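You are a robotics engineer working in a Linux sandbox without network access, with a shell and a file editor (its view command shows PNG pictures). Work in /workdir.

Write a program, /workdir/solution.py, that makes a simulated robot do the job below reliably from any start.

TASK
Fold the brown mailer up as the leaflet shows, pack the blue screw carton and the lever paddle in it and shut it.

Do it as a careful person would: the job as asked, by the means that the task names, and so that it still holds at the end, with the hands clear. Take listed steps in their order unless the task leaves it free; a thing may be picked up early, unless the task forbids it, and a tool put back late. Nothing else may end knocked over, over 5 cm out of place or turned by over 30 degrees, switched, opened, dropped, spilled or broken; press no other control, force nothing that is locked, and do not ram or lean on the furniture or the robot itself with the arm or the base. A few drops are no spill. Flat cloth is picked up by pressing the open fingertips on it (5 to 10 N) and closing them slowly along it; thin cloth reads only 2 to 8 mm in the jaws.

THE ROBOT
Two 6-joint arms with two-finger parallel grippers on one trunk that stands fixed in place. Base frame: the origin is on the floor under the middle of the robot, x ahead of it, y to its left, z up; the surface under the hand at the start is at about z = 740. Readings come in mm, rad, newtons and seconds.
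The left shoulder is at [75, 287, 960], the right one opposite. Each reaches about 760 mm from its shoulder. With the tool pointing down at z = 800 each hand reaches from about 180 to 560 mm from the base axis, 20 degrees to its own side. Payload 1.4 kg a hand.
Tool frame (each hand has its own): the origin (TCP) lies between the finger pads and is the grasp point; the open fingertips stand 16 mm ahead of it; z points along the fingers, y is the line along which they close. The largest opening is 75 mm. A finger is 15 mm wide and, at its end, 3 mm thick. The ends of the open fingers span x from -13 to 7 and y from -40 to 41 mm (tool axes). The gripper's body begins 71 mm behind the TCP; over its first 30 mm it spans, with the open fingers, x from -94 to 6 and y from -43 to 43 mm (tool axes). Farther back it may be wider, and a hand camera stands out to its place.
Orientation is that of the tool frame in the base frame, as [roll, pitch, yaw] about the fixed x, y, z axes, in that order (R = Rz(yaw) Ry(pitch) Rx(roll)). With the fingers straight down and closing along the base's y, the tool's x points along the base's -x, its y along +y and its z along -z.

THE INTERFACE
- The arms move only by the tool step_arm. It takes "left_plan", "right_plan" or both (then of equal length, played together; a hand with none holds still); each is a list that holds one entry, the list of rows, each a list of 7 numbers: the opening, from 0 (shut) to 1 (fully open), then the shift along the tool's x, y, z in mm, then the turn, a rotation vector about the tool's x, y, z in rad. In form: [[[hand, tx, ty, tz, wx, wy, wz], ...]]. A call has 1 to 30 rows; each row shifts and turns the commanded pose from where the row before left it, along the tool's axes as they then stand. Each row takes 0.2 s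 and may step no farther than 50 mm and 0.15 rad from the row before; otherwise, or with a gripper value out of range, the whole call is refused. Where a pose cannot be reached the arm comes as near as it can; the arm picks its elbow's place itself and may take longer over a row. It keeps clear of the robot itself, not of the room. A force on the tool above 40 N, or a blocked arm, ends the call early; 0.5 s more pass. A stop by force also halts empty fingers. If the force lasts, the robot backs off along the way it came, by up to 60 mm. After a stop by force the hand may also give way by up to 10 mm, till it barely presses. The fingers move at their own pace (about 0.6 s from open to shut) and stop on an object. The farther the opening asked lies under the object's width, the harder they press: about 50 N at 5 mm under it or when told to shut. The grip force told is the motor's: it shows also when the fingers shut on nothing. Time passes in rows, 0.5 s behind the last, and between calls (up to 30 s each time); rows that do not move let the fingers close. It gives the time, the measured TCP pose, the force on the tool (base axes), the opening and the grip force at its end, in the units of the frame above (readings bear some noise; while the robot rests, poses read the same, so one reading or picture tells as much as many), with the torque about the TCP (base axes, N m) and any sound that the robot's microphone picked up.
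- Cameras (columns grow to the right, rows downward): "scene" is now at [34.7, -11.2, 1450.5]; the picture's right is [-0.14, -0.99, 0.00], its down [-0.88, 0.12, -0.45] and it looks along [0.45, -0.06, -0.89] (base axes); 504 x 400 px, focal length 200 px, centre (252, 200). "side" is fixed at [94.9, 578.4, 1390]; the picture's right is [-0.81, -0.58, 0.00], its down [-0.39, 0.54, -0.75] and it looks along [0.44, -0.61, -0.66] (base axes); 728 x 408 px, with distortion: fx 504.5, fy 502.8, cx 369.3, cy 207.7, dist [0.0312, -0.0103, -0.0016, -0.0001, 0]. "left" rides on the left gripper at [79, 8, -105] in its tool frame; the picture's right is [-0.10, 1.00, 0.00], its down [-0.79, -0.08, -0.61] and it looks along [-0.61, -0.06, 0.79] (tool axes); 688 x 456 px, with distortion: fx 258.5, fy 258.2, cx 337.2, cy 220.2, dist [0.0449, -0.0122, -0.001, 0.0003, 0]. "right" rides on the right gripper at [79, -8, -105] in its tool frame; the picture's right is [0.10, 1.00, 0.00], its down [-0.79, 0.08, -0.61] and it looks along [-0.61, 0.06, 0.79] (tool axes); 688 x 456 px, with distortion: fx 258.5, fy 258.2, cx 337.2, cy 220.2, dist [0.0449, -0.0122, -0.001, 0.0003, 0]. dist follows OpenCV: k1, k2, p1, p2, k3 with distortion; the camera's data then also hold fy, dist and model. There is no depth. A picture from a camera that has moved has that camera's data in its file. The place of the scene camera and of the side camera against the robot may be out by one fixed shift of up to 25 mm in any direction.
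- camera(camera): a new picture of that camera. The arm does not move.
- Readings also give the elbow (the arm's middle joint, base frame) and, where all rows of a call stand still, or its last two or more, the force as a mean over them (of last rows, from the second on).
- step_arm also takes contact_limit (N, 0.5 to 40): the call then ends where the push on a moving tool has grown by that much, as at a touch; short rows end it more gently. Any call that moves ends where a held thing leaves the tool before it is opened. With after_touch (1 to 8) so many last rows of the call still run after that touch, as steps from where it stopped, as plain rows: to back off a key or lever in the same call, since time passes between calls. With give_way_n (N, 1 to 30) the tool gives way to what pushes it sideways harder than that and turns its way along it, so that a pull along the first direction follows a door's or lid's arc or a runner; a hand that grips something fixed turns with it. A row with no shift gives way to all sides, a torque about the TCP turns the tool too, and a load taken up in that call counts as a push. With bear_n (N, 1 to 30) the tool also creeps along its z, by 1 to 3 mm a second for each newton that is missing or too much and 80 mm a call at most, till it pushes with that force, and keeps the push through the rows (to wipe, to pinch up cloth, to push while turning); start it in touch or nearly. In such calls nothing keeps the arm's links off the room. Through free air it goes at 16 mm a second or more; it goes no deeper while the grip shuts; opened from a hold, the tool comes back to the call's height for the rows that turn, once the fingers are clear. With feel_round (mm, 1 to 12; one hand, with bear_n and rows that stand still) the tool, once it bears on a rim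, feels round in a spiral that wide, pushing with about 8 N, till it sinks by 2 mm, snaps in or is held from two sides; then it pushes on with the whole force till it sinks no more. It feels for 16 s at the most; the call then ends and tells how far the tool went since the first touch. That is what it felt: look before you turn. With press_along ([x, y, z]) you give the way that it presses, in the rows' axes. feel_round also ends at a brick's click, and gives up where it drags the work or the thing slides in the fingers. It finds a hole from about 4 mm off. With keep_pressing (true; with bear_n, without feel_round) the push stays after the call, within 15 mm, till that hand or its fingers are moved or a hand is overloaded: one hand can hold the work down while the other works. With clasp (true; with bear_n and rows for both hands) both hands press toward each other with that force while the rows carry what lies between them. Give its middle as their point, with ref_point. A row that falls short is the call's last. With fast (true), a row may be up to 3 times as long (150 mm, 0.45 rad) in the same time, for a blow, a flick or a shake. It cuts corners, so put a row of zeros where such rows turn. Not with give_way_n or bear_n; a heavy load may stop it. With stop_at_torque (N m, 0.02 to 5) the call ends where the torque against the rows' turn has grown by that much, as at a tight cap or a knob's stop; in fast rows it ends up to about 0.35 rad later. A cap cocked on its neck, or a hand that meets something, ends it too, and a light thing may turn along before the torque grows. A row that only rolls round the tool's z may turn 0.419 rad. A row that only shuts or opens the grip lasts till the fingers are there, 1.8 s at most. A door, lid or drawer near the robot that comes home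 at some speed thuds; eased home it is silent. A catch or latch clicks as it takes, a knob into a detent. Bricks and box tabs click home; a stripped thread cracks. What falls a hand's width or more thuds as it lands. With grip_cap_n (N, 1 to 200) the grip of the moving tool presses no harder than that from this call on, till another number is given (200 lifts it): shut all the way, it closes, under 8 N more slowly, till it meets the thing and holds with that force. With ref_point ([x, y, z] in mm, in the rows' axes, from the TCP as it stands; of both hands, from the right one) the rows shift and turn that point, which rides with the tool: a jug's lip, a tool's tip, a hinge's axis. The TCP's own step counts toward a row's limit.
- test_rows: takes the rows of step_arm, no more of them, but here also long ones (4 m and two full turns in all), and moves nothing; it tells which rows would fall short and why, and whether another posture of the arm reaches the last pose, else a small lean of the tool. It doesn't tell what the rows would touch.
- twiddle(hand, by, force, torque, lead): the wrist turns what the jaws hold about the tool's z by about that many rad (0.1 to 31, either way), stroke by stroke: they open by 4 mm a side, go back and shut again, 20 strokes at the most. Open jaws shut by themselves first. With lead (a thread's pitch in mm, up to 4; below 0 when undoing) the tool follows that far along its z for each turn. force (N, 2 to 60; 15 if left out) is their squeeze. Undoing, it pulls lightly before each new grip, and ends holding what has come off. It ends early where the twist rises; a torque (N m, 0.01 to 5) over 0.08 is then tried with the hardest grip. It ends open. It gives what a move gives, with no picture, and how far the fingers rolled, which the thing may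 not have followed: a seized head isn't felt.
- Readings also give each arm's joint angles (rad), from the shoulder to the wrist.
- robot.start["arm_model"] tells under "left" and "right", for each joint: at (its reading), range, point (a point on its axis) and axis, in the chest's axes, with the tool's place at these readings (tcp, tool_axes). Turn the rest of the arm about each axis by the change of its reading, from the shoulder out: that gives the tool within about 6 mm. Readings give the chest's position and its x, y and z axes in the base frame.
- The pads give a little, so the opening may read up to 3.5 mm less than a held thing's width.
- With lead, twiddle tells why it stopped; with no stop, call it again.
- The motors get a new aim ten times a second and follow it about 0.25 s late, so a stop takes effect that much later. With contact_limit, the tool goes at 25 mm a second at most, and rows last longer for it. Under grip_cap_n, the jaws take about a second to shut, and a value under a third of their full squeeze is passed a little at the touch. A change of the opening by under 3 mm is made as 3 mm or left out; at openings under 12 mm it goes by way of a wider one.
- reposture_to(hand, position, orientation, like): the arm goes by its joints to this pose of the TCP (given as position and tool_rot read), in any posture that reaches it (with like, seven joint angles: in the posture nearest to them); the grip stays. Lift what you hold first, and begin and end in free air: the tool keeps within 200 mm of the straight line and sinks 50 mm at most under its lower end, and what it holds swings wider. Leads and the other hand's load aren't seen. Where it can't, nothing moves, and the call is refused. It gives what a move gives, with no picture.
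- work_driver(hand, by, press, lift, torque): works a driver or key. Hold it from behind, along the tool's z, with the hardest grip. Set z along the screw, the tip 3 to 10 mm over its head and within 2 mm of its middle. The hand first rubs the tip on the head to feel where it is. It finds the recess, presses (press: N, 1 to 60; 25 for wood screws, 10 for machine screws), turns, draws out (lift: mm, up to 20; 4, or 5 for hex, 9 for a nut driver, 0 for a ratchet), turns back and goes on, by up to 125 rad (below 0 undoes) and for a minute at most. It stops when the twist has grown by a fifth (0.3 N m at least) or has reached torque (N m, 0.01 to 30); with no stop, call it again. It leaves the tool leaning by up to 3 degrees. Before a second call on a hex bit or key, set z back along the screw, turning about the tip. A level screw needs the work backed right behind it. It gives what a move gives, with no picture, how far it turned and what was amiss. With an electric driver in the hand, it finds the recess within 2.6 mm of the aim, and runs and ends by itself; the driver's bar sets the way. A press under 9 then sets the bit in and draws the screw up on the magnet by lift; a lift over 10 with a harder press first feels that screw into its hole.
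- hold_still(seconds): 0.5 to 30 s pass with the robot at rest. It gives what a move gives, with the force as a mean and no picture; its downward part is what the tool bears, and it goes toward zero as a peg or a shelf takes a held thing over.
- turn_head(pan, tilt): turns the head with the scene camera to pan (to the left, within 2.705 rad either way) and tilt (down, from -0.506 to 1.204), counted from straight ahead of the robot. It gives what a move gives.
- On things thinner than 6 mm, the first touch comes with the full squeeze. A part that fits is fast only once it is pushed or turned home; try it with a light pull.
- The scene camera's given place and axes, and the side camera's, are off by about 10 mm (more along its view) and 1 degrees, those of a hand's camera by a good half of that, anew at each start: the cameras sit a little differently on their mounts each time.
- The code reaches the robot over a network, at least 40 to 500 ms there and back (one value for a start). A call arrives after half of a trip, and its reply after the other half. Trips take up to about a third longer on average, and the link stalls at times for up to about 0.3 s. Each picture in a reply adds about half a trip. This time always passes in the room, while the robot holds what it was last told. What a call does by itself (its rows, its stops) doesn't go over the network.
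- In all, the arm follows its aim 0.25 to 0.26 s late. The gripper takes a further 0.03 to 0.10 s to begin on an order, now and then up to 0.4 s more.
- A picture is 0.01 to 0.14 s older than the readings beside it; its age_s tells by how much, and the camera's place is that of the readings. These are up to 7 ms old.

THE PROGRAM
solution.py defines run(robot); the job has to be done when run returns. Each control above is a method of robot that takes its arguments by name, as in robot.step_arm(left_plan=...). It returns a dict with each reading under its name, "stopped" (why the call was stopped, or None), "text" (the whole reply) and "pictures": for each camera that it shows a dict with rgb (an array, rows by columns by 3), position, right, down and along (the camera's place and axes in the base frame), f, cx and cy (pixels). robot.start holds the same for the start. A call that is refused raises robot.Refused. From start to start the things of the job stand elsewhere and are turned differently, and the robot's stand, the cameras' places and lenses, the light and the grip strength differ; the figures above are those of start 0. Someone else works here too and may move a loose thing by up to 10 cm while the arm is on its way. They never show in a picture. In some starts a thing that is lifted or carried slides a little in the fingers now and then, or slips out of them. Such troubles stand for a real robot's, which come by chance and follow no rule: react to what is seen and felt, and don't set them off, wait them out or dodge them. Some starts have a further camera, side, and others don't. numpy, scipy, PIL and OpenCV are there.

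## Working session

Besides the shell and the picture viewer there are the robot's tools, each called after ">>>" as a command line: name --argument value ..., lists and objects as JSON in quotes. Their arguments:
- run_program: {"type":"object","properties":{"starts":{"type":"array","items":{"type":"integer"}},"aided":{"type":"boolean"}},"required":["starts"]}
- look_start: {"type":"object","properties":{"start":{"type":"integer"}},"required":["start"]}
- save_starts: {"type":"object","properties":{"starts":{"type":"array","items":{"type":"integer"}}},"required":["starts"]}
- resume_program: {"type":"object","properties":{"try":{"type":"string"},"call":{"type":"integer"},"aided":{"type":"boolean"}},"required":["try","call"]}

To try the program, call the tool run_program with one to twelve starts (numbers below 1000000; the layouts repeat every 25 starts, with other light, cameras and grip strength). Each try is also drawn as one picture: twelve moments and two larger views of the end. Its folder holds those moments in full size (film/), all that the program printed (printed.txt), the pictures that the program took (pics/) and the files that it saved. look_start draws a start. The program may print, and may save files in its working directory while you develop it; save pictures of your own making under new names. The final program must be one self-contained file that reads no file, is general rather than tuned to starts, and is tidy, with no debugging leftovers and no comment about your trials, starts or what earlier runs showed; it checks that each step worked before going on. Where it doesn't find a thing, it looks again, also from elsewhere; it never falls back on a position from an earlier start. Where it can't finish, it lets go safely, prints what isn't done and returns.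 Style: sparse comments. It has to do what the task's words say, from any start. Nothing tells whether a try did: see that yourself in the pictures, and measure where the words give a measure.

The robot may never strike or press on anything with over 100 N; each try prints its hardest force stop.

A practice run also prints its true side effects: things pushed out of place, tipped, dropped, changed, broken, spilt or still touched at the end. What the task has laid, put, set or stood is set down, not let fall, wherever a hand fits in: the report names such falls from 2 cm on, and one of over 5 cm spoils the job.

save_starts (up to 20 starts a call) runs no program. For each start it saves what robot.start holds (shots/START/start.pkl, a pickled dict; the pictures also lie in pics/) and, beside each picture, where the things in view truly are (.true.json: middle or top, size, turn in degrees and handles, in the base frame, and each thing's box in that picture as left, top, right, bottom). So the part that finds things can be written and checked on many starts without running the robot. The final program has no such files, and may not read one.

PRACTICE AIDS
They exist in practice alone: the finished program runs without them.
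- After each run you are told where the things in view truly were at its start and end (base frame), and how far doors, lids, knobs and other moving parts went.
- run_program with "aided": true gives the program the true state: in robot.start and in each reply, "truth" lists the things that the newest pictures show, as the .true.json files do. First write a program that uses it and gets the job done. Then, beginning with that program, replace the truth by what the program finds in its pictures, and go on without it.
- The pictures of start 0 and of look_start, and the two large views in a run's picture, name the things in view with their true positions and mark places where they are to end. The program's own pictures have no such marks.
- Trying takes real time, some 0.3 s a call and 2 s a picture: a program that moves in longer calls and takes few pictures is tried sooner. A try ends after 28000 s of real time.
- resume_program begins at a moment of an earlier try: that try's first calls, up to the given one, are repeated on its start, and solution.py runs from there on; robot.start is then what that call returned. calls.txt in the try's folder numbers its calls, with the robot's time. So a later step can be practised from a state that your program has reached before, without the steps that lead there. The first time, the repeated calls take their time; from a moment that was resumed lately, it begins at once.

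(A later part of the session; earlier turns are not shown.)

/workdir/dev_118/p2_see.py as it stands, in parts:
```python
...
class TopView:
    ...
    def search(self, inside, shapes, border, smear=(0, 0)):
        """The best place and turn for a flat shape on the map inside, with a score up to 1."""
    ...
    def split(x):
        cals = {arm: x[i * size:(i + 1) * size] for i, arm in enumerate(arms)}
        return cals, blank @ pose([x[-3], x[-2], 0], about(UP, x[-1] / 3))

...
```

```bash
cd /workdir; cat dev/harness.py dev/run_part.py; cat mres.py exp.py; ls runs | tail -20
```

```text
"""dev only: builds the program from its parts, adds checkpoints, logging and debug pictures"""
import os, sys, pickle, types, glob, time, traceback
import numpy as np
np.set_printoptions(precision=1,suppress=True,linewidth=220)
def load():
    m=types.ModuleType('prog'); sys.modules['prog']=m; m.note=note; m.dbg=dbg; m.mark=mark; m.DRY=DRY; m.report=report; m.shot=shot
    for f in sorted(glob.glob('/workdir/dev/p[0-9]_*.py')): exec(compile(open(f).read(),f,'exec'),m.__dict__)
    return m
LOG=[None]
def note(*a):
    s=' '.join(str(round(float(x),1)) if isinstance(x,(float,np.floating)) else str(x) for x in a)
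    if LOG[0] is None: print(s)
    else: LOG[0].write(s+'\n'); LOG[0].flush()
class Wrap:
    def __init__(s,robot,n=0): s.r=robot; s.n=n; s.start=robot.start; s.Refused=robot.Refused; s.truth=robot.start.get('truth'); s.last=__import__('collections').defaultdict(int,robot.start); s.T={}
    def __getattr__(s,k):
        f=getattr(s.r,k)
        def g(**kw):
            prev=s.last; t=time.time(); r=f(**kw); s.n+=1; a=s.T.setdefault(k,[0,0,0]); a[0]+=1; a[1]+=time.time()-t; a[2]+=r.get('time_s',s.last.get('time_s',0))-s.last.get('time_s',0); TIMES.update(s.T)
            if r.get('truth'): s.truth=r['truth']; KNOW.update({t['name']:t for t in r['truth']})
            if 'time_s' in r: s.last=r
            for key in r:
                if key not in KNOWN and key!='stops so far' and not key.startswith('stopped') and not key.startswith(('left_','right_')) and 'joints allow' not in key: note('  [',s.n,key,':',r[key],']')
            if r.get('stopped'): note('  [',s.n,'STOPPED',r['stopped'][:70],'forces before',prev['left_contact_force'],prev['right_contact_force'],'after',r['left_contact_force'],r['right_contact_force'],']')
            return r
        return g
KNOWN={'stopped','text','time_s','chest position','chest axes','head pan, tilt','truth','pictures','taken'}
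def short(n): return n.replace('brown mailer ','').replace('right ','R').replace('left ','L').replace(' wall','').replace('front ear','fe').replace('back ear','be').replace('lid wing','wing')
def state(job,tag='',cams=('scene',)):
    """takes pictures (so the truth is fresh) and logs the true angles"""
    if DRY[0]: return {}
    T={t['name']:t for t in job.robot.truth or []} if not cams else {}
    for c in cams:
        p=job.look({'left':job.left,'right':job.right}.get(c)); SHOTS.append((f'{job.robot.n} {tag}',p.rgb,c))
        for t in job.robot.truth or []: T[t['name']]=t
        KNOW.update({t['name']:t for t in job.robot.truth or []})
        pickle.dump(([p],dict(KNOW),job.box,dict(job.angles),None,getattr(job,'gauge',None),set(job.slack)),open(f'obs_{job.robot.n}.pkl','wb'))
    m=T.get('brown mailer',{})
    D=sys.modules['prog'].inv(job.box)@true_box(job) if m else np.eye(4)
    return f"#{job.robot.n} {tag} | box {D[0,3]:.0f} {D[1,3]:.0f} {sys.modules['prog'].yaw_of(D):.0f}"+(f" tilt {m.get('tilt')}" if m.get('tilt') else '')+' | '+line()
SHOTS=[]; KNOW={}; TIMES={}
def sheet():
    import cv2
    if not SHOTS: return
    ims=[]
    for tag,rgb,c in SHOTS:
        rgb=np.asarray(rgb)
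        if c=='scene': rgb=rgb[90:290,110:394]
        elif c!='side': rgb=rgb[60:340,130:544]
        im=cv2.resize(rgb,(560,380),interpolation=cv2.INTER_CUBIC); im=(255*(im/255.)**0.8).astype(np.uint8)
        cv2.putText(im,tag,(5,20),0,0.6,(255,255,0),2); ims.append(im)
    for k in range(0,len(ims),12):
        P=ims[k:k+12]; P+=[P[0]*0]*(-len(P)%3)
        cv2.imwrite(f'sheet{k//12}.jpg',np.vstack([np.hstack(P[i:i+3]) for i in range(0,len(P),3)])[:,:,::-1],[1,88])
def mark(job,name):
    if DRY[0]: return
    w=job.robot; job.robot=None
    pickle.dump((job,w.n),open(f'ck_{w.n}.pkl','wb')); job.robot=w
    note('==',name,'call',w.n,'t',w.last.get('time_s'))
def begin(robot,m,ck=None):
    LOG[0]=open('log.txt','w')
    if ck is None: job=m.Job(Wrap(robot))
    else: job,n=pickle.load(open(glob.glob(f'/workdir/runs/{ck[0]:03d}_*{ck[2] if ck[2:] else str()}/ck_{ck[1]}.pkl')[0],'rb')); job.robot=Wrap(robot,n)
    JOB[0]=job; return job
JOB=[None]
def guard(f):
    def run(robot):
        t=time.time()
        try: f(robot)
        except Exception: note(traceback.format_exc()[-900:])
        finally: sheet(); JOB[0] and mark(JOB[0],'end'); note('real s',time.time()-t,{k:np.round(v) for k,v in TIMES.items()})
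    return run
DRY=[False]; ROWS=[0]; TRACE=[]

def dbg(tag,arm=None,frame=None,cams=()):
    """logs true angles and the arm's tip (and tilt) in a frame"""
    j=JOB[0]; m=sys.modules['prog']
    if DRY[0]: return
    T=state(j,tag,cams)
    if arm is not None:
        F=m.inv(j.box if frame is None else frame); P=F@arm.tip(); G=F@arm.goal; r=lambda v:' '.join(f'{x:.0f}' for x in v)
        T+=f" | tip {r(P[:3,3])} off {r(P[:3,3]-G[:3,3])} F {r(F[:3,:3]@(np.linalg.solve(arm.jacobian(arm.q,m.TIP)[1].T,arm.lag()*m.STIFFNESS*1000))[:3])} o{arm.opening:.0f} g{j.robot.last[arm.name+'_grip_force']:.0f}"
    note(T)
def true(name,default=0):
    return next((t['now'] for n,t in KNOW.items() if short(n)==name),default)
KEY={'front':'front wall','back':'back wall','lid':'lid','tuck':'tuck flap'}
for s_,w_ in ((1,'right'),(-1,'left')):
    KEY.update({('front ear',s_):w_+' front ear',('back ear',s_):w_+' back ear',('wing',s_):w_+' lid wing',('outer',s_):w_+' outer wall',('rim',s_):w_+' wall top',('inner',s_):w_+' inner wall'})
def true_box(job):
    m=sys.modules['prog']; b=KNOW['brown mailer']; return getattr(job,'gauge',np.eye(4))@m.flat(*b['centre'][:2],b['yaw'])
def gauge(job):
    m=sys.modules['prog']
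    if 'brown mailer' in KNOW:
        job.gauge=np.eye(4); job.gauge=job.box@m.inv(true_box(job)); note('gauge',job.box[:2,3]-KNOW['brown mailer']['centre'][:2],m.yaw_of(job.gauge),'edge',job.edge)
def report(job,pictures,fit,loose):
    m=sys.modules['prog']; n=job.robot.n
    for p in pictures: p.cache=p.small=None
    pickle.dump((pictures,dict(KNOW),job.box,dict(job.angles),loose,getattr(job,'gauge',None),set(job.slack)),open(f'obs_{n}.pkl','wb'))
    SHOTS.append((f'{n} obs',pictures[0].rgb,'scene'))
    if 'brown mailer' not in KNOW: return note(f'#{n} obs',fit.box[:2,3],m.yaw_of(fit.box),'share',int(fit.share*100),{k:round(fit.angles[k]) for k in loose or ()})
    D=m.inv(true_box(job))@fit.box; M=m.inv(job.box)@fit.box
    note(f'#{n} obs err',D[:2,3],m.yaw_of(D),'moved',M[:2,3],m.yaw_of(M),'share',int(fit.share*100),' '.join(f"{short(KEY[k])}:{fit.angles[k]:.0f}/{true(short(KEY[k])):.0f}" for k in loose or ()),'|',line())
def line():
    return ' '.join(f"{short(n)}={t['now']:.0f}" for n,t in sorted(KNOW.items()) if 'now' in t and abs(t['now'])>1.5 and abs(t['now']-LASTLINE.get(n,0))>1.5 and not LASTLINE.update({n:t['now']}))
LASTLINE={}
def shot(job,arm):
    if DRY[0]: return
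    p=job.look(arm); SHOTS.append((f'{job.robot.n} shot',p.rgb,arm.name)); pickle.dump(([p],dict(KNOW),job.box,dict(job.angles),None,getattr(job,'gauge',None),set(job.slack)),open(f'obs_{job.robot.n}.pkl','wb'))
WANT={2:{'front':24},4:{'tuck flap':10},5:{'back':66},6:{'front':70},8:{'Lbe':60,'Lfe':60},9:{'Rbe':60,'Rfe':60},10:{'Rwall top':74},11:{'Lwall top':74},14:{'Lwing':95,'Rwing':95}}
SHOW={2:['front'],3:['front'],4:['tuck flap'],5:['back','lid'],6:['front','back'],7:['front','back'],8:['Lbe','Lfe','back','front'],9:['Rbe','Rfe','back','front'],10:['Rwall top','Rinner','Router'],11:['Lwall top','Linner','Louter','Rwall top'],14:['Lwing','Rwing','tuck flap','lid'],15:['lid','tuck flap','Lwing','Rwing']}
def go(j,first=-1,last=99,strict=True):
    """runs the job's steps first..last; stops where the truth shows a failure"""
    if first<0: j.ensure(*j.steps()[0]); j.ensure(*j.steps()[1]); gauge(j); mark(j,'cal')
    for k,step in enumerate(j.steps()[2:],-4):
        k=k if k>1 else (k+4)/5
        if first<=k<=last:
            note('STEP',k); j.ensure(*step)
            note('END',f"{k}@{j.robot.last['time_s']:.0f}",*[f'{true(n):.0f}' for n in SHOW.get(k,())])
            for n,v in WANT.get(k,{}).items():
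                if strict and KNOW and true(n)<v: return note('ABORT',n,true(n))


def run(robot):
    job = Job(robot)
    steps = job.steps()
    try:
        while steps:
            job.ensure(*steps[0])
            steps.pop(0)
    except Exception as error:
        with suppress(Exception):
            job.let_all_go()
        print(f"Stopped: {error}. Not done:", "; ".join(dict.fromkeys(step[0] for step in steps)))
    else:
        print("The mailer is folded, packed and shut.")
"""mres.py RUN_START:CALL:FIRST[-LAST] ... : a stub that resumes any of these moments (told apart by the robot's time)"""
import sys,re
table={}
for a in sys.argv[1:]:
    rs,call,steps=a.split(':'); r,s=rs.split('_'); lo,hi=(steps.split('-')+['99'])[:2]
    L=open(f'/workdir/runs/{int(r):03d}_start{s}/log.txt').read()
    t=float(re.search(rf'^== .* call {call} t ([\d.]+)',L,re.M)[1]); table[t]=((int(r),int(call),f'start{s}'),float(lo),float(hi))
src=open('/workdir/full.py').read().replace("j=begin(robot,m); go(j)",f"T={table}; ck,lo,hi=T[min(T,key=lambda t:abs(t-robot.start['time_s']))]; j=begin(robot,m,ck); go(j,lo,hi)")
open('/workdir/solution.py','w').write(src); print(table)
"""exp.py PATCHFILE RUN_START:CALL:STEPS ... : a resume stub with a patch applied"""
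import sys,os
os.system('python mres.py '+' '.join(sys.argv[2:]))
s=open('/workdir/solution.py').read().replace('@guard',open(sys.argv[1]).read()+'\n@guard')
open('/workdir/solution.py','w').write(s)
116_start87
116_start88
116_start89
116_start90
116_start91
117_start91
118_start91
119_start100
119_start101
119_start102
119_start103
119_start92
119_start93
119_start94
119_start95
119_start96
119_start97
119_start98
119_start99
120_start96
```

```bash
cd /workdir; grep -h "STOPPED" runs/119_*/log.txt runs/116_*/log.txt | cut -c1-200 | head -50; cat runs/120_start96/log.txt | cut -c1-250 | head -30; cat solution.py | head -60
```

```text
  [ 290 STOPPED stopped in row 2 (right hand): the force on the tool passed its limit  forces before [5.3, -3.3, -3.2] [-5.3, -2.7, 24.0] after [0.2, -0.3, 0.0] [-1.0, 0.1, 1.2] ]
  [ 338 STOPPED stopped in row 11 (left hand): the held thing left the tool; the comma forces before [-7.7, 19.9, 26.5] [0.6, -0.1, 19.0] after [0.2, 0.5, 0.3] [-1.7, -1.0, 2.6] ]
  [ 91 STOPPED stopped in row 3 (left hand): the force on the tool passed its limit a forces before [-5.0, -2.4, 30.8] [-2.7, 0.3, -1.3] after [2.5, -0.1, 0.9] [-0.6, -0.6, 1.0] ]
  [ 99 STOPPED stopped in row 11 (right hand): the held thing left the tool; the comm forces before [5.4, 1.6, 0.4] [1.9, 0.7, 3.8] after [-0.1, -0.4, 0.2] [-0.9, 0.1, -0.1] ]
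  [ 194 STOPPED stopped in row 4 (left hand): the held thing left the tool; the comman forces before [4.3, -0.9, -0.7] [-0.4, -0.1, 21.7] after [-0.5, -0.4, 0.3] [-0.1, -0.3, 2.6] ]
  [ 226 STOPPED stopped in row 4 (right hand): the held thing left the tool; the comma forces before [-0.3, -1.7, 19.9] [7.5, 7.5, -0.5] after [2.0, -1.3, 1.8] [1.2, 2.2, 0.1] ]
  [ 287 STOPPED stopped in row 16 (right hand): the held thing left the tool; the comm forces before [5.7, -3.0, -4.4] [-1.6, -8.7, 15.7] after [0.1, 0.5, -0.2] [0.7, 0.5, -1.3] ]
  [ 292 STOPPED stopped in row 3 (right hand): the force on the tool passed its limit  forces before [0.4, 0.2, 0.0] [-2.0, -0.3, 18.7] after [0.1, -0.5, 0.8] [1.2, 0.9, 2.8] ]
  [ 353 STOPPED stopped in row 11 (left hand): the held thing left the tool; the comma forces before [-10.4, 21.4, 29.8] [1.1, -1.0, 17.4] after [0.7, -0.6, 0.1] [-0.6, 0.1, 1.1] ]
  [ 197 STOPPED stopped in row 5 (left hand): the held thing left the tool; the comman forces before [6.2, -5.0, -0.5] [-1.3, -0.4, 22.4] after [0.3, -1.3, -1.0] [0.1, -0.7, 3.4] ]
  [ 230 STOPPED stopped in row 5 (right hand): the held thing left the tool; the comma forces before [-1.4, -0.2, 21.1] [6.0, 5.9, -0.9] after [-0.3, 1.0, 2.9] [-0.5, 0.2, 0.7] ]
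  [ 485 STOPPED stopped in row 6 (right hand): the held thing left the tool; the comma forces before [0.5, 3.5, 9.7] [-7.0, -2.0, 3.4] after [0.9, 0.8, 1.2] [-0.3, 0.1, 0.5] ]
  [ 69 STOPPED stopped in row 6 (right hand): the held thing left the tool; the comma forces before [-3.6, -1.1, -1.0] [-0.9, -1.1, -5.3] after [-0.5, -0.5, -0.4] [0.4, 0.5, 0.4] ]
  [ 106 STOPPED stopped in row 4 (left hand): the force on the tool passed its limit a forces before [0.5, 0.0, -5.2] [5.1, -2.6, -0.1] after [0.3, 0.4, 2.2] [0.1, -1.2, 0.0] ]
  [ 120 STOPPED stopped in row 6 (left hand): the force on the tool passed its limit a forces before [-7.6, 0.4, 25.9] [1.1, -0.4, -0.8] after [5.7, -5.0, 2.5] [0.6, 0.5, 0.3] ]
  [ 128 STOPPED stopped in row 11 (right hand): the held thing left the tool; the comm forces before [5.2, 3.0, 1.7] [0.5, 1.4, 3.9] after [0.9, 0.0, -0.7] [-0.5, -0.9, 0.4] ]
  [ 231 STOPPED stopped in row 5 (left hand): the held thing left the tool; the comman forces before [7.3, -2.9, 0.6] [0.0, 1.3, 20.6] after [0.0, 0.0, 0.2] [1.5, -1.5, 3.0] ]
  [ 264 STOPPED stopped in row 4 (right hand): the held thing left the tool; the comma forces before [0.3, -0.2, 19.0] [6.5, 5.5, 0.0] after [-0.2, 0.8, 3.0] [-0.7, 0.9, 0.1] ]
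  [ 68 STOPPED stopped in row 7 (right hand): the held thing left the tool; the comma forces before [-5.4, -3.6, -2.6] [-0.5, -0.7, -5.1] after [-0.1, -0.2, -0.2] [-1.1, -0.1, 0.2] ]
  [ 96 STOPPED stopped in row 7 (left hand): the force on the tool passed its limit a forces before [-1.4, -4.4, 27.4] [4.7, -1.8, 0.9] after [6.1, -6.8, 2.2] [0.7, -0.6, 0.2] ]
  [ 104 STOPPED stopped in row 11 (right hand): the held thing left the tool; the comm forces before [6.8, 2.9, 2.5] [0.8, -0.5, 4.3] after [0.4, -0.6, -0.4] [-0.5, -0.5, 0.3] ]
  [ 199 STOPPED stopped in row 4 (left hand): the held thing left the tool; the comman forces before [6.1, -3.9, -0.5] [-1.4, -0.5, 20.3] after [-0.2, -0.4, -0.5] [-0.7, -0.3, 2.8] ]
  [ 232 STOPPED stopped in row 4 (right hand): the held thing left the tool; the comma forces before [-0.4, -0.3, 19.7] [7.7, 4.1, -0.3] after [-0.6, 0.3, 3.2] [-0.4, -0.2, -0.2] ]
  [ 90 STOPPED stopped in row 10 (left hand): the force on the tool passed its limit  forces before [-6.6, -2.3, 27.3] [-1.4, -1.0, 3.1] after [2.1, -2.2, 1.4] [-0.9, 0.0, 1.1] ]
  [ 93 STOPPED stopped in row 8 (left hand): the held thing left the tool; the comman forces before [-1.7, -5.2, 22.2] [0.9, 0.7, 0.5] after [4.7, -1.2, 2.1] [0.2, -0.1, 1.6] ]
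  [ 94 STOPPED stopped in row 1 (left hand): the held thing left the tool; the comman forces before [4.7, -1.2, 2.1] [0.2, -0.1, 1.6] after [0.6, -0.7, 0.6] [0.1, -0.5, 0.6] ]
  [ 197 STOPPED stopped in row 5 (left hand): the held thing left the tool; the comman forces before [7.6, -4.2, -0.1] [-0.8, 0.3, 20.9] after [0.2, 1.3, 0.6] [0.5, -0.7, 3.6] ]
  [ 229 STOPPED stopped in row 4 (right hand): the held thing left the tool; the comma forces before [-0.8, 0.4, 22.6] [6.8, 4.3, 0.5] after [0.6, -0.8, 1.8] [0.6, 0.5, -0.1] ]
  [ 95 STOPPED stopped in row 3 (left hand): the force on the tool passed its limit a forces before [-4.7, -1.4, 29.3] [2.9, -1.1, 0.4] after [0.0, 0.7, 1.5] [-0.2, -0.3, 0.4] ]
  [ 103 STOPPED stopped in row 11 (right hand): the held thing left the tool; the comm forces before [6.9, 3.4, 2.7] [0.3, 0.0, 4.0] after [0.1, -0.2, -0.2] [-1.1, -0.6, -0.2] ]
  [ 207 STOPPED stopped in row 4 (left hand): the held thing left the tool; the comman forces before [6.6, -4.3, 0.0] [-1.9, 0.4, 23.4] after [-0.2, -0.1, 0.7] [0.6, -0.7, 3.7] ]
  [ 240 STOPPED stopped in row 4 (right hand): the held thing left the tool; the comma forces before [1.4, -0.8, 20.3] [5.8, 4.9, -0.2] after [0.1, 2.1, 2.6] [-0.1, 0.2, 0.1] ]
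  [ 305 STOPPED stopped in row 2 (right hand): the force on the tool passed its limit  forces before [5.4, -2.2, -2.9] [-4.8, -3.5, 25.1] after [1.6, 0.0, -0.3] [-0.3, -1.8, 0.6] ]
  [ 350 STOPPED stopped in row 10 (left hand): the held thing left the tool; the comma forces before [-8.1, 19.7, 27.9] [0.4, -0.5, 18.5] after [1.0, -0.6, -0.8] [-1.0, -0.6, 1.8] ]
  [ 67 STOPPED stopped in row 6 (right hand): the held thing left the tool; the comma forces before [-0.9, -1.6, 2.9] [-1.1, 0.1, -6.2] after [-0.2, -0.3, -0.4] [0.0, 0.6, 0.5] ]
  [ 118 STOPPED stopped in row 11 (left hand): the held thing left the tool; the comma forces before [0.0, 0.2, 3.6] [6.6, -3.8, 2.4] after [-1.0, 0.3, 0.4] [0.0, 0.1, -0.2] ]
  [ 242 STOPPED stopped in row 6 (left hand): the force on the tool passed its limit a forces before [-0.2, -0.3, 19.3] [-8.5, -0.1, 2.0] after [0.6, 0.9, 2.2] [6.4, 1.8, -0.6] ]
  [ 199 STOPPED stopped in row 4 (left hand): the held thing left the tool; the comman forces before [2.5, -0.7, -5.9] [0.6, 1.4, 20.7] after [0.8, -1.2, -0.8] [-0.1, -0.7, 4.0] ]
  [ 231 STOPPED stopped in row 5 (left hand): the force on the tool passed its limit a forces before [1.4, -0.4, 20.0] [-8.8, 0.2, 1.5] after [0.7, 0.5, 2.4] [6.9, 2.6, 0.7] ]
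  [ 215 STOPPED stopped in row 4 (left hand): the held thing left the tool; the comman forces before [6.8, -3.8, 0.9] [-0.3, 0.2, 21.6] after [1.3, -0.4, -0.6] [1.3, -0.1, 3.1] ]
  [ 249 STOPPED stopped in row 5 (right hand): the held thing left the tool; the comma forces before [-0.9, 0.7, 21.1] [5.2, 3.3, -0.2] after [1.2, 0.4, 2.0] [-0.1, -0.2, -0.6] ]
  [ 485 STOPPED stopped in row 6 (right hand): the held thing left the tool; the comma forces before [-0.5, 0.7, 9.4] [-1.0, 1.7, 5.5] after [-0.3, 1.1, 0.0] [-0.2, -0.1, 1.8] ]
  [ 125 STOPPED stopped in row 11 (left hand): the held thing left the tool; the comma forces before [-0.1, -0.2, 3.6] [5.4, -4.0, 2.6] after [0.3, -1.0, 0.3] [0.3, -0.4, -0.3] ]
  [ 250 STOPPED stopped in row 4 (right hand): the held thing left the tool; the comma forces before [0.1, 0.4, 21.7] [7.2, 4.7, 0.6] after [1.2, 0.1, 1.7] [4.0, 3.9, -0.5] ]
  [ 98 STOPPED stopped in row 3 (right hand): the force on the tool passed its limit  forces before [4.2, 3.7, -0.9] [-4.8, -6.3, 26.6] after [-0.5, 1.3, 1.0] [-2.4, -1.0, 2.8] ]
  [ 208 STOPPED stopped in row 4 (left hand): the held thing left the tool; the comman forces before [6.2, -4.3, -0.9] [-0.4, -2.2, 24.8] after [2.3, -4.2, -0.1] [0.2, -1.1, 2.0] ]
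  [ 242 STOPPED stopped in row 4 (right hand): the held thing left the tool; the comma forces before [1.0, -1.7, 19.3] [8.0, 5.6, 0.3] after [-0.9, 0.8, 2.8] [-0.7, 0.1, -0.6] ]
  [ 413 STOPPED stopped in row 1 (left hand): the force on the tool passed its limit a forces before [-5.6, 1.3, 26.2] [0.8, -1.3, 16.5] after [-1.1, 1.4, 1.2] [-0.2, -1.4, 1.9] ]
  [ 542 STOPPED stopped in row 6 (right hand): the held thing left the tool; the comma forces before [-0.3, 1.9, 9.0] [-2.2, 1.6, 6.2] after [0.0, 1.1, 1.3] [0.0, -0.6, 1.5] ]
  [ 100 STOPPED stopped in row 11 (right hand): the held thing left the tool; the comm forces before [7.6, 4.3, 1.2] [1.1, 0.5, 3.7] after [0.4, 0.2, -0.5] [-1.0, -0.1, 1.1] ]
import numpy as np
def run(robot):
    s=robot.start
    print('TEXT',s['text'][:1500])
    print({k:v for k,v in s.items() if k.endswith('position')})
    r=robot.step_arm(right_plan=[[[0.06,0,0,0,0,0,0]]*3]); print('after zero rows',r['right_position'],r['left_position'])
    print(r['text'][:900])cat: runs/120_start96/log.txt: No such file or directory
```

```bash
cd /workdir; sed -n 225,236p runs/119_start96/calls.txt | cut -c1-400; grep -n "call 209" -A22 runs/119_start96/log.txt | cut -c1-260
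```

```text
225 502.5 s step_arm
226 502.9 s camera
227 510.0 s step_arm
228 511.9 s step_arm
229 513.2 s step_arm
230 516.1 s step_arm
231 518.0 s step_arm
232 520.1 s step_arm
233 521.6 s step_arm
234 522.9 s step_arm
235 528.2 s step_arm
236 531.9 s step_arm
117:== fold the right ears call 209 t 462.5
118-#217 obs err [-0.  -1.5] 0.4 moved [-0.   0.1] 0.0 share 83 back:63/62 lid:-22/-21 | 
119-#219 start | box 0 2 -0 |  | tip 32 16 -55 off 6 1 4 F -3 6 -66 o0 g32
120-#220 end | box 0 2 -0 | back=76 Rbe=82 | tip 7 17 32 off 1 -10 7 F -4 6 13 o0 g32
121-#222 start | box 0 2 -0 | Rbe=41 | tip 57 20 10 off 1 -8 4 F -3 -5 -1 o0 g32
122-#223 end | box 0 2 -0 | back=65 Rbe=169 | tip -37 24 7 off -11 9 -4 F -8 -2 -13 o0 g32
123-#225 back | box 0 2 -0 | back=61 Rbe=89 | tip 52 70 42 off 2 -1 -4 F 5 4 15 o0 g32
124-#226 obs err [-0.1 -1.5] 0.3 moved [-0.1  0. ] -0.1 share 84 back:62/61 Rbe:91/89 | 
125-#229 start | box 0 2 -0 |  | tip 117 -74 42 off -2 2 -0 F -1 0 9 o54 g0
126-#230 caught | box 0 1 -1 | front=86 Rfe=9 | tip 128 -56 40 off 2 -1 -2 F -0 14 -1 o5 g0
127-  [ 231 STOPPED stopped in row 5 (left hand): the force on the tool passed its limit a forces before [1.4, -0.4, 20.0] [-8.8, 0.2, 1.5] after [0.7, 0.5, 2.4] [6.9, 2.6, 0.7] ]
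128-#235 turned | box 2 -2 -2 | back=63 front=90 Rfe=145 | tip 50 -37 54 off -0 12 10 F 2 -8 2 o4 g2
129-#237 pinched front ear | box 2 -2 -2 | front=85 Rfe=77 | tip 84 -7 52 off -1 10 10 F -14 16 -4 o0 g33
130-FAILED fold the right ears the jaws missed the front ear
131-#244 obs err [ 0.5 -1. ] 0.4 moved [-1.4 -1.5] -1.9 share 98 Lfe:82/84 Lbe:88/87 front:100/85 lid:-23/-21 tuck flap:27/22 Rbe:91/89 Rfe:-3/77 back:65/63 | 
132-== fold the right ears call 244 t 551.0
133-#252 obs err [ 0.3 -0.9] 0.4 moved [-0.2  0. ] -0.1 share 84 back:65/63 lid:-23/-21 | 
134-#257 start | box -0 1 -0 |  | tip 117 -73 49 off -2 4 7 F -10 25 -5 o54 g0
135-#258 caught | box -0 1 -0 |  | tip 124 -45 50 off -2 11 8 F -6 25 -5 o27 g0
136-#259 turned | box -0 1 -0 | front=83 Rfe=152 | tip 48 -36 55 off -2 13 11 F 3 -8 2 o4 g0
137-#261 pinched front ear | box -0 1 -0 | Rfe=102 | tip 83 -5 53 off -3 11 11 F -15 15 -4 o0 g35
138-FAILED fold the right ears the jaws missed the front ear
139-#268 obs err [ 0.8 -1.6] 0.1 moved [-2.6  1.2] -0.3 share 97 Lfe:82/84 Lbe:88/87 front:102/83 lid:-21/-21 tuck flap:27/22 Rbe:90/89 Rfe:-3/84 back:64/64 | Rfe=84
```

```bash
cd /workdir; cat runs/120_start96/printed.txt | cut -c1-1600; cat full.py
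```

```text
TEXT time_s: 518.0
left_position: [395.4, 38.1, 759.8]
left_tool_rot: [-2.796, 0.353, 2.831]
left_contact_force: [0.0, 2.0, 2.8]
left_wrist_torque: [0.01, -0.04, 0.02]
left_opening: 0.0
left_grip_force: 0.1
left_joint angles: [0.541, 0.681, 0.0, 1.902, 0.14, 1.312, 0.223]
left_elbow: [220.0, 204.1, 1165.1]
right_position: [361.5, -121.6, 791.4]
right_tool_rot: [3.019, -0.156, 1.993]
right_contact_force: [6.0, 3.1, 0.1]
right_wrist_torque: [-0.13, 0.08, 0.03]
right_opening: 5.9
right_grip_force: 2.6
right_joint angles: [0.332, 0.468, 0.0, 2.108, 0.457, 1.407, 1.499]
right_elbow: [191.2, -255.0, 1196.0]
right joints allow a turn about the tool's z of: [0.349, -3.84]
chest position: [-0.3, -0.0, 960.0]
chest axes: [[1.0, 0.0001, 0.0001], [-0.0001, 1.0, 0.0], [-0.0001, 0.0, 1.0]]
head pan, tilt: [0.0, 1.1]
stops so far: 1, the hardest at 40 N
stopped in row 5 (left hand): the force on the tool passed its limit at 40 N (the readings are from after the stop); the commanded pose is now the measured one
{'left_position': [395.4, 38.1, 759.8], 'right_position': [361.5, -121.6, 791.4], 'chest position': [-0.3, -0.0, 960.0]}
after zero rows [362.3, -120.7, 790.4] [394.9, 37.1, 760.4]
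time_s: 520.1
left_position: [394.9, 37.1, 760.4]
left_tool_rot: [-2.791, 0.353, 2.831]
left_contact_force: [0.4, -1.2, 0.1]
left_mean force: [0.62, -0.28, 1.17]
left_wrist_torque: [-0.12, 0.03, 0.01]
left_opening: 0.0
left_grip_force: 0.1
left_joint angles: [0.541, 0.679, 0.0, 1.901, 0.14, 1.307, 0.225]
left_elbow: [219.0, 204.0, 1165.1]
right_position: [362.3, -120.7, 790.4]
right_tool_rot: [3.013, -0.168, 1.96]
right_contact_force: [4.4, 2.8, -3.2]
right_mean force: [5.49, 2.28, -1.68]
right_wrist_torque: [-0.03, -0.05, 0.0]
right_opening: 4.2
right_grip_force: 0.2
right_joint angles: [0.328, 0.464, 0.0, 2.124, 0.433, 1.396, 1.531]
right_elbow: [191.2, -255.0, 1196.0]
right joints allow a turn about the tool's z of: [0.349, -3.84]
chest position: [-0.2, -0.0, 960.0]
chest axes: [[1.0, 0.0, 0.0], [0.0, 1.0, 0.0], [0.0, 0.0, 1.0]]
head pan, tilt: [0.0, 1.1]
stops so far: 1, the hardest 
import sys; sys.path.insert(0,'/workdir/dev')
from harness import *
m=load(); globals().update({k:v for k,v in m.__dict__.items() if k[0]!='_'})
@guard
def run(robot):
    j=begin(robot,m); go(j)
```

```bash
cd /workdir; cat > solution.py <<'E'
import numpy as np
def run(robot):
    s=robot.start
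    def show(t,r): print(t,*[r[k] for k in ('time_s','right_position','right_tool_rot','right_contact_force','right_wrist_torque','right_opening','left_position','left_contact_force')],r.get('right_mean force'),r.get('stopped'))
    show('start',s)
    r=robot.reposture_to(hand='right',position=s['right_position'],orientation=s['right_tool_rot'],like=s['right_joint angles']); show('anchored',r); print(r['text'][-500:])
    for _ in range(2):
        r=robot.step_arm(right_plan=[[[0.06,0,0,0,0,0,0]]*5]); show('zero',r)
E
```

```text
(no output)
```

>>> resume_program --try "119_start96" --call 231 --aided true

```text
start 96: the program ran to its end; ended at 524 s after 3 calls; force stops 1, the hardest at 40 N; side effects: spares is still touched; spares right front ear is still touched; picture: runs/121_start96/film.png
truly, at the start (base frame, mm): brown mailer middle [474.0, -111.0, 741.0], turned -98.0 degrees; blue screw carton middle [452.0, 204.0, 750.0], turned -177.0 degrees; brown mailer inside top [478.0, -112.0, 743.0], turned -98.0 degrees; lever paddle middle [512.0, -486.0, 748.0], turned -46.0 degrees; brown mailer right front ear middle [371.0, -212.0, 741.0], turned to -0.0 degrees (shut 90.0, open 0.0); brown mailer left front ear middle [404.0, 15.0, 741.0], turned to -0.0 degrees (shut 90.0, open 0.0); brown mailer right wall top middle [451.0, -272.0, 741.0], turned to 0.0 degrees (shut 90.0, open 0.0); brown mailer right outer wall middle [456.0, -236.0, 741.0], turned to -0.0 degrees (shut 90.0, open 0.0); brown mailer right inner wall middle [446.0, -306.0, 741.0], turned to 0.0 degrees (shut 90.0, open 0.0); brown mailer front wall middle [387.0, -98.0, 741.0], turned to 0.0 degrees (shut 90.0, open 0.0); brown mailer left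 outer wall middle [493.0, 13.0, 741.0], turned to -0.0 degrees (shut 90.0, open 0.0); brown mailer left wall top middle [498.0, 49.0, 741.0], turned to 0.0 degrees (shut 90.0, open 0.0); brown mailer left inner wall middle [503.0, 84.0, 741.0], turned to 0.0 degrees (shut 90.0, open 0.0); brown mailer right back ear middle [544.0, -238.0, 741.0], turned to 0.0 degrees (shut 90.0, open 0.0); brown mailer back wall middle [563.0, -124.0, 741.0], turned to -0.0 degrees (shut 90.0, open 0.0); brown mailer left back ear middle [578.0, -10.0, 741.0], turned to 0.0 degrees (shut 90.0, open 0.0)
truly, at the end (base frame, mm): brown mailer middle [416.0, 1.0, 741.0], turned -92.0 degrees; blue screw carton middle [401.0, 399.0, 750.0], turned 180.0 degrees; brown mailer inside top [420.0, 0.0, 743.0], turned -92.0 degrees; lever paddle middle [512.0, -486.0, 748.0], turned -46.0 degrees; brown mailer right front ear middle [361.0, -111.0, 773.0], turned to 18.5 degrees (shut 90.0, open 0.0); brown mailer front wall middle [357.0, 3.0, 774.0], turned to 85.6 degrees (shut 90.0, open 0.0); brown mailer left front ear middle [386.0, 95.0, 774.0], turned to 83.7 degrees (shut 90.0, open 0.0); brown mailer right outer wall middle [411.0, -125.0, 742.0], turned to 0.3 degrees (shut 90.0, open 0.0); brown mailer right wall top middle [410.0, -161.0, 742.0], turned to -0.1 degrees (shut 90.0, open 0.0); brown mailer left back ear middle [468.0, 90.0, 781.0], turned to 87.1 degrees (shut 90.0, open 0.0); brown mailer left outer wall middle [421.0, 126.0, 742.0], turned to 0.2 degrees (shut 90.0, open 0.0); brown mailer right inner wall middle [408.0, -196.0, 742.0], turned to -0.1 degrees (shut 90.0, open 0.0); brown mailer back wall middle [488.0, -2.0, 771.0], turned to 62.8 degrees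 (shut 90.0, open 0.0); brown mailer right back ear middle [461.0, -92.0, 781.0], turned to 89.1 degrees (shut 90.0, open 0.0); brown mailer left wall top middle [423.0, 162.0, 742.0], turned to -0.0 degrees (shut 90.0, open 0.0); brown mailer left inner wall middle [424.0, 198.0, 742.0], turned to -0.0 degrees (shut 90.0, open 0.0)
truly, parts that move: brown mailer right front ear turns from 90 (shut) to 0 (open) degrees: -0 at the start, -0 to 19.6 on the way, 18.5 at the end; brown mailer left front ear turns from 90 (shut) to 0 (open) degrees: -0 at the start, -0 to 83.8 on the way, 83.7 at the end; brown mailer right wall top turns from 90 (shut) to 0 (open) degrees: 0 at the start, -0.1 to 0 on the way, -0.1 at the end; brown mailer right outer wall turns from 90 (shut) to 0 (open) degrees: -0 at the start, -0 to 0.4 on the way, 0.3 at the end; brown mailer right inner wall turns from 90 (shut) to 0 (open) degrees: 0 at the start, -0.1 to 0 on the way, -0.1 at the end; brown mailer front wall turns from 90 (shut) to 0 (open) degrees: 0 at the start, 0 to 87.2 on the way, 85.6 at the end; brown mailer left outer wall turns from 90 (shut) to 0 (open) degrees: -0 at the start, -0 to 0.4 on the way, 0.2 at the end; brown mailer left wall top turns from 90 (shut) to 0 (open) degrees: 0 at the start, 0 to 0 on the way, -0 at the end
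start 518.0 [361.5, -121.6, 791.4] [3.019, -0.156, 1.993] [6.0, 3.1, 0.1] [-0.13, 0.08, 0.03] 5.9 [395.4, 38.1, 759.8] [0.0, 2.0, 2.8] None stopped in row 5 (left hand): the force on the tool passed its limit at 40 N (the readings are from after the stop); the commanded pose is now the measured one
anchored 519.7 [360.4, -120.3, 790.1] [3.016, -0.164, 1.984] [-4.4, -0.6, -0.9] [0.11, -0.09, -0.12] 4.2 [394.9, 37.1, 760.4] [0.5, -1.2, 0.2] None None
eft_elbow: [218.9, 204.1, 1164.9]
right_position: [360.4, -120.3, 790.1]
right_tool_rot: [3.016, -0.164, 1.984]
right_contact_force: [-4.4, -0.6, -0.9]
right_wrist_torque: [0.11, -0.09, -0.12]
right_opening: 4.2
right_grip_force: 0.2
right_joint angles: [0.333, 0.468, 0.0, 2.119, 0.44, 1.398, 1.51]
right_elbow: [191.2, -255.0, 1196.0]
chest position: [-0.2, -0.0, 960.0]
chest axes: [[1.0, 0.0, 0.0], [0.0, 1.0, 0.0], [0.0, 0.0, 1.0]]
head pan, tilt: [0.0, 1.1]
stops so far: 1, the hardest at 40 N
zero 521.8 [360.6, -120.3, 790.2] [3.014, -0.164, 1.984] [-3.4, -0.6, -1.7] [0.14, -0.1, -0.07] 4.2 [394.9, 37.1, 760.4] [-0.2, -0.3, 1.5] [-3.27, -0.83, -0.76] None
zero 523.7 [360.7, -120.3, 790.2] [3.014, -0.164, 1.984] [-2.5, -1.2, -1.5] [0.08, -0.1, -0.02] 4.2 [394.9, 37.2, 760.4] [-0.1, 0.3, 1.3] [-3.02, -0.75, -0.72] None
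```

```bash
cd /workdir; python - <<'E'
import re,glob,numpy as np
rows=[]
for f in sorted(glob.glob('runs/11[1-9]_*/log.txt')):
    L=open(f).read().split('\n'); step=''
    for l in L:
        if l.startswith('=='): step=l[3:].split(' call')[0]
        m=re.search(r'\[ (\d+) STOPPED stopped in row (\d+) \((\w+) hand\): (.{20}).*before (\[.*?\]) (\[.*?\]) after (\[.*?\]) (\[.*?\])',l)
        if m:
            b=[np.array(eval(m[i])) for i in (5,6,7,8)]; k=0 if m[3]=='left' else 1
            rows.append((f[5:16],m[1],step,m[3],m[4],np.linalg.norm(b[2+k]),np.linalg.norm(b[3-k]),np.linalg.norm(b[1-k])))
print(len(rows))
for r in rows:
    if r[5]>4.5 or r[6]>4.5: print(*[f'{x:.1f}' if isinstance(x,float) else x for x in r])
E
```

```text
141
111_start59 96 lift the front wall right the force on the too 10.8 0.4 5.1
111_start59 204 fold the left ears left the held thing left  0.4 5.2 20.9
111_start61 104 turn the mailer sideways right the held thing left  5.0 0.5 7.2
111_start69 229 fold the left ears right the force on the too 1.4 5.9 5.6
111_start70 216 fold the left ears left the held thing left  1.0 4.8 20.2
111_start71 90 lift the front wall right the force on the too 7.7 0.7 3.9
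111_start74 196 fold the left ears right the force on the too 1.6 7.6 4.8
111_start75 197 fold the left ears left the held thing left  0.6 4.8 20.4
111_start79 211 fold the left ears left the held thing left  1.1 4.7 21.4
116_start80 222 fold the right ears left the force on the too 3.6 7.6 8.6
116_start85 232 fold the right ears right the held thing left  1.6 5.2 21.7
116_start86 219 fold the right ears left the force on the too 2.4 6.6 9.0
116_start87 240 fold the right ears right the held thing left  0.5 5.4 20.4
116_start88 301 roll the right side right the force on the too 4.9 2.8 20.4
116_start91 218 fold the left ears right the force on the too 2.0 6.8 8.5
116_start91 252 fold the right ears right the held thing left  0.9 4.6 19.3
116_start91 545 shut the lid left the force on the too 26.6 5.9 8.2
116_start91 554 shut the lid left the force on the too 12.9 4.2 9.8
116_start91 563 shut the lid left the force on the too 13.8 2.6 9.4
116_start91 572 shut the lid left the force on the too 8.3 1.8 10.2
119_start10 120 lift the front wall left the force on the too 8.0 0.8 1.4
119_start92 96 lift the front wall left the force on the too 9.4 0.9 5.1
119_start93 93 lift the front wall left the held thing left  5.3 1.6 1.2
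119_start95 242 fold the right ears left the force on the too 2.5 6.7 8.7
119_start96 231 fold the right ears left the force on the too 2.5 7.4 8.9
119_start98 250 fold the right ears right the held thing left  5.6 2.1 21.7
119_start99 208 fold the left ears left the held thing left  4.8 2.3 24.9
```

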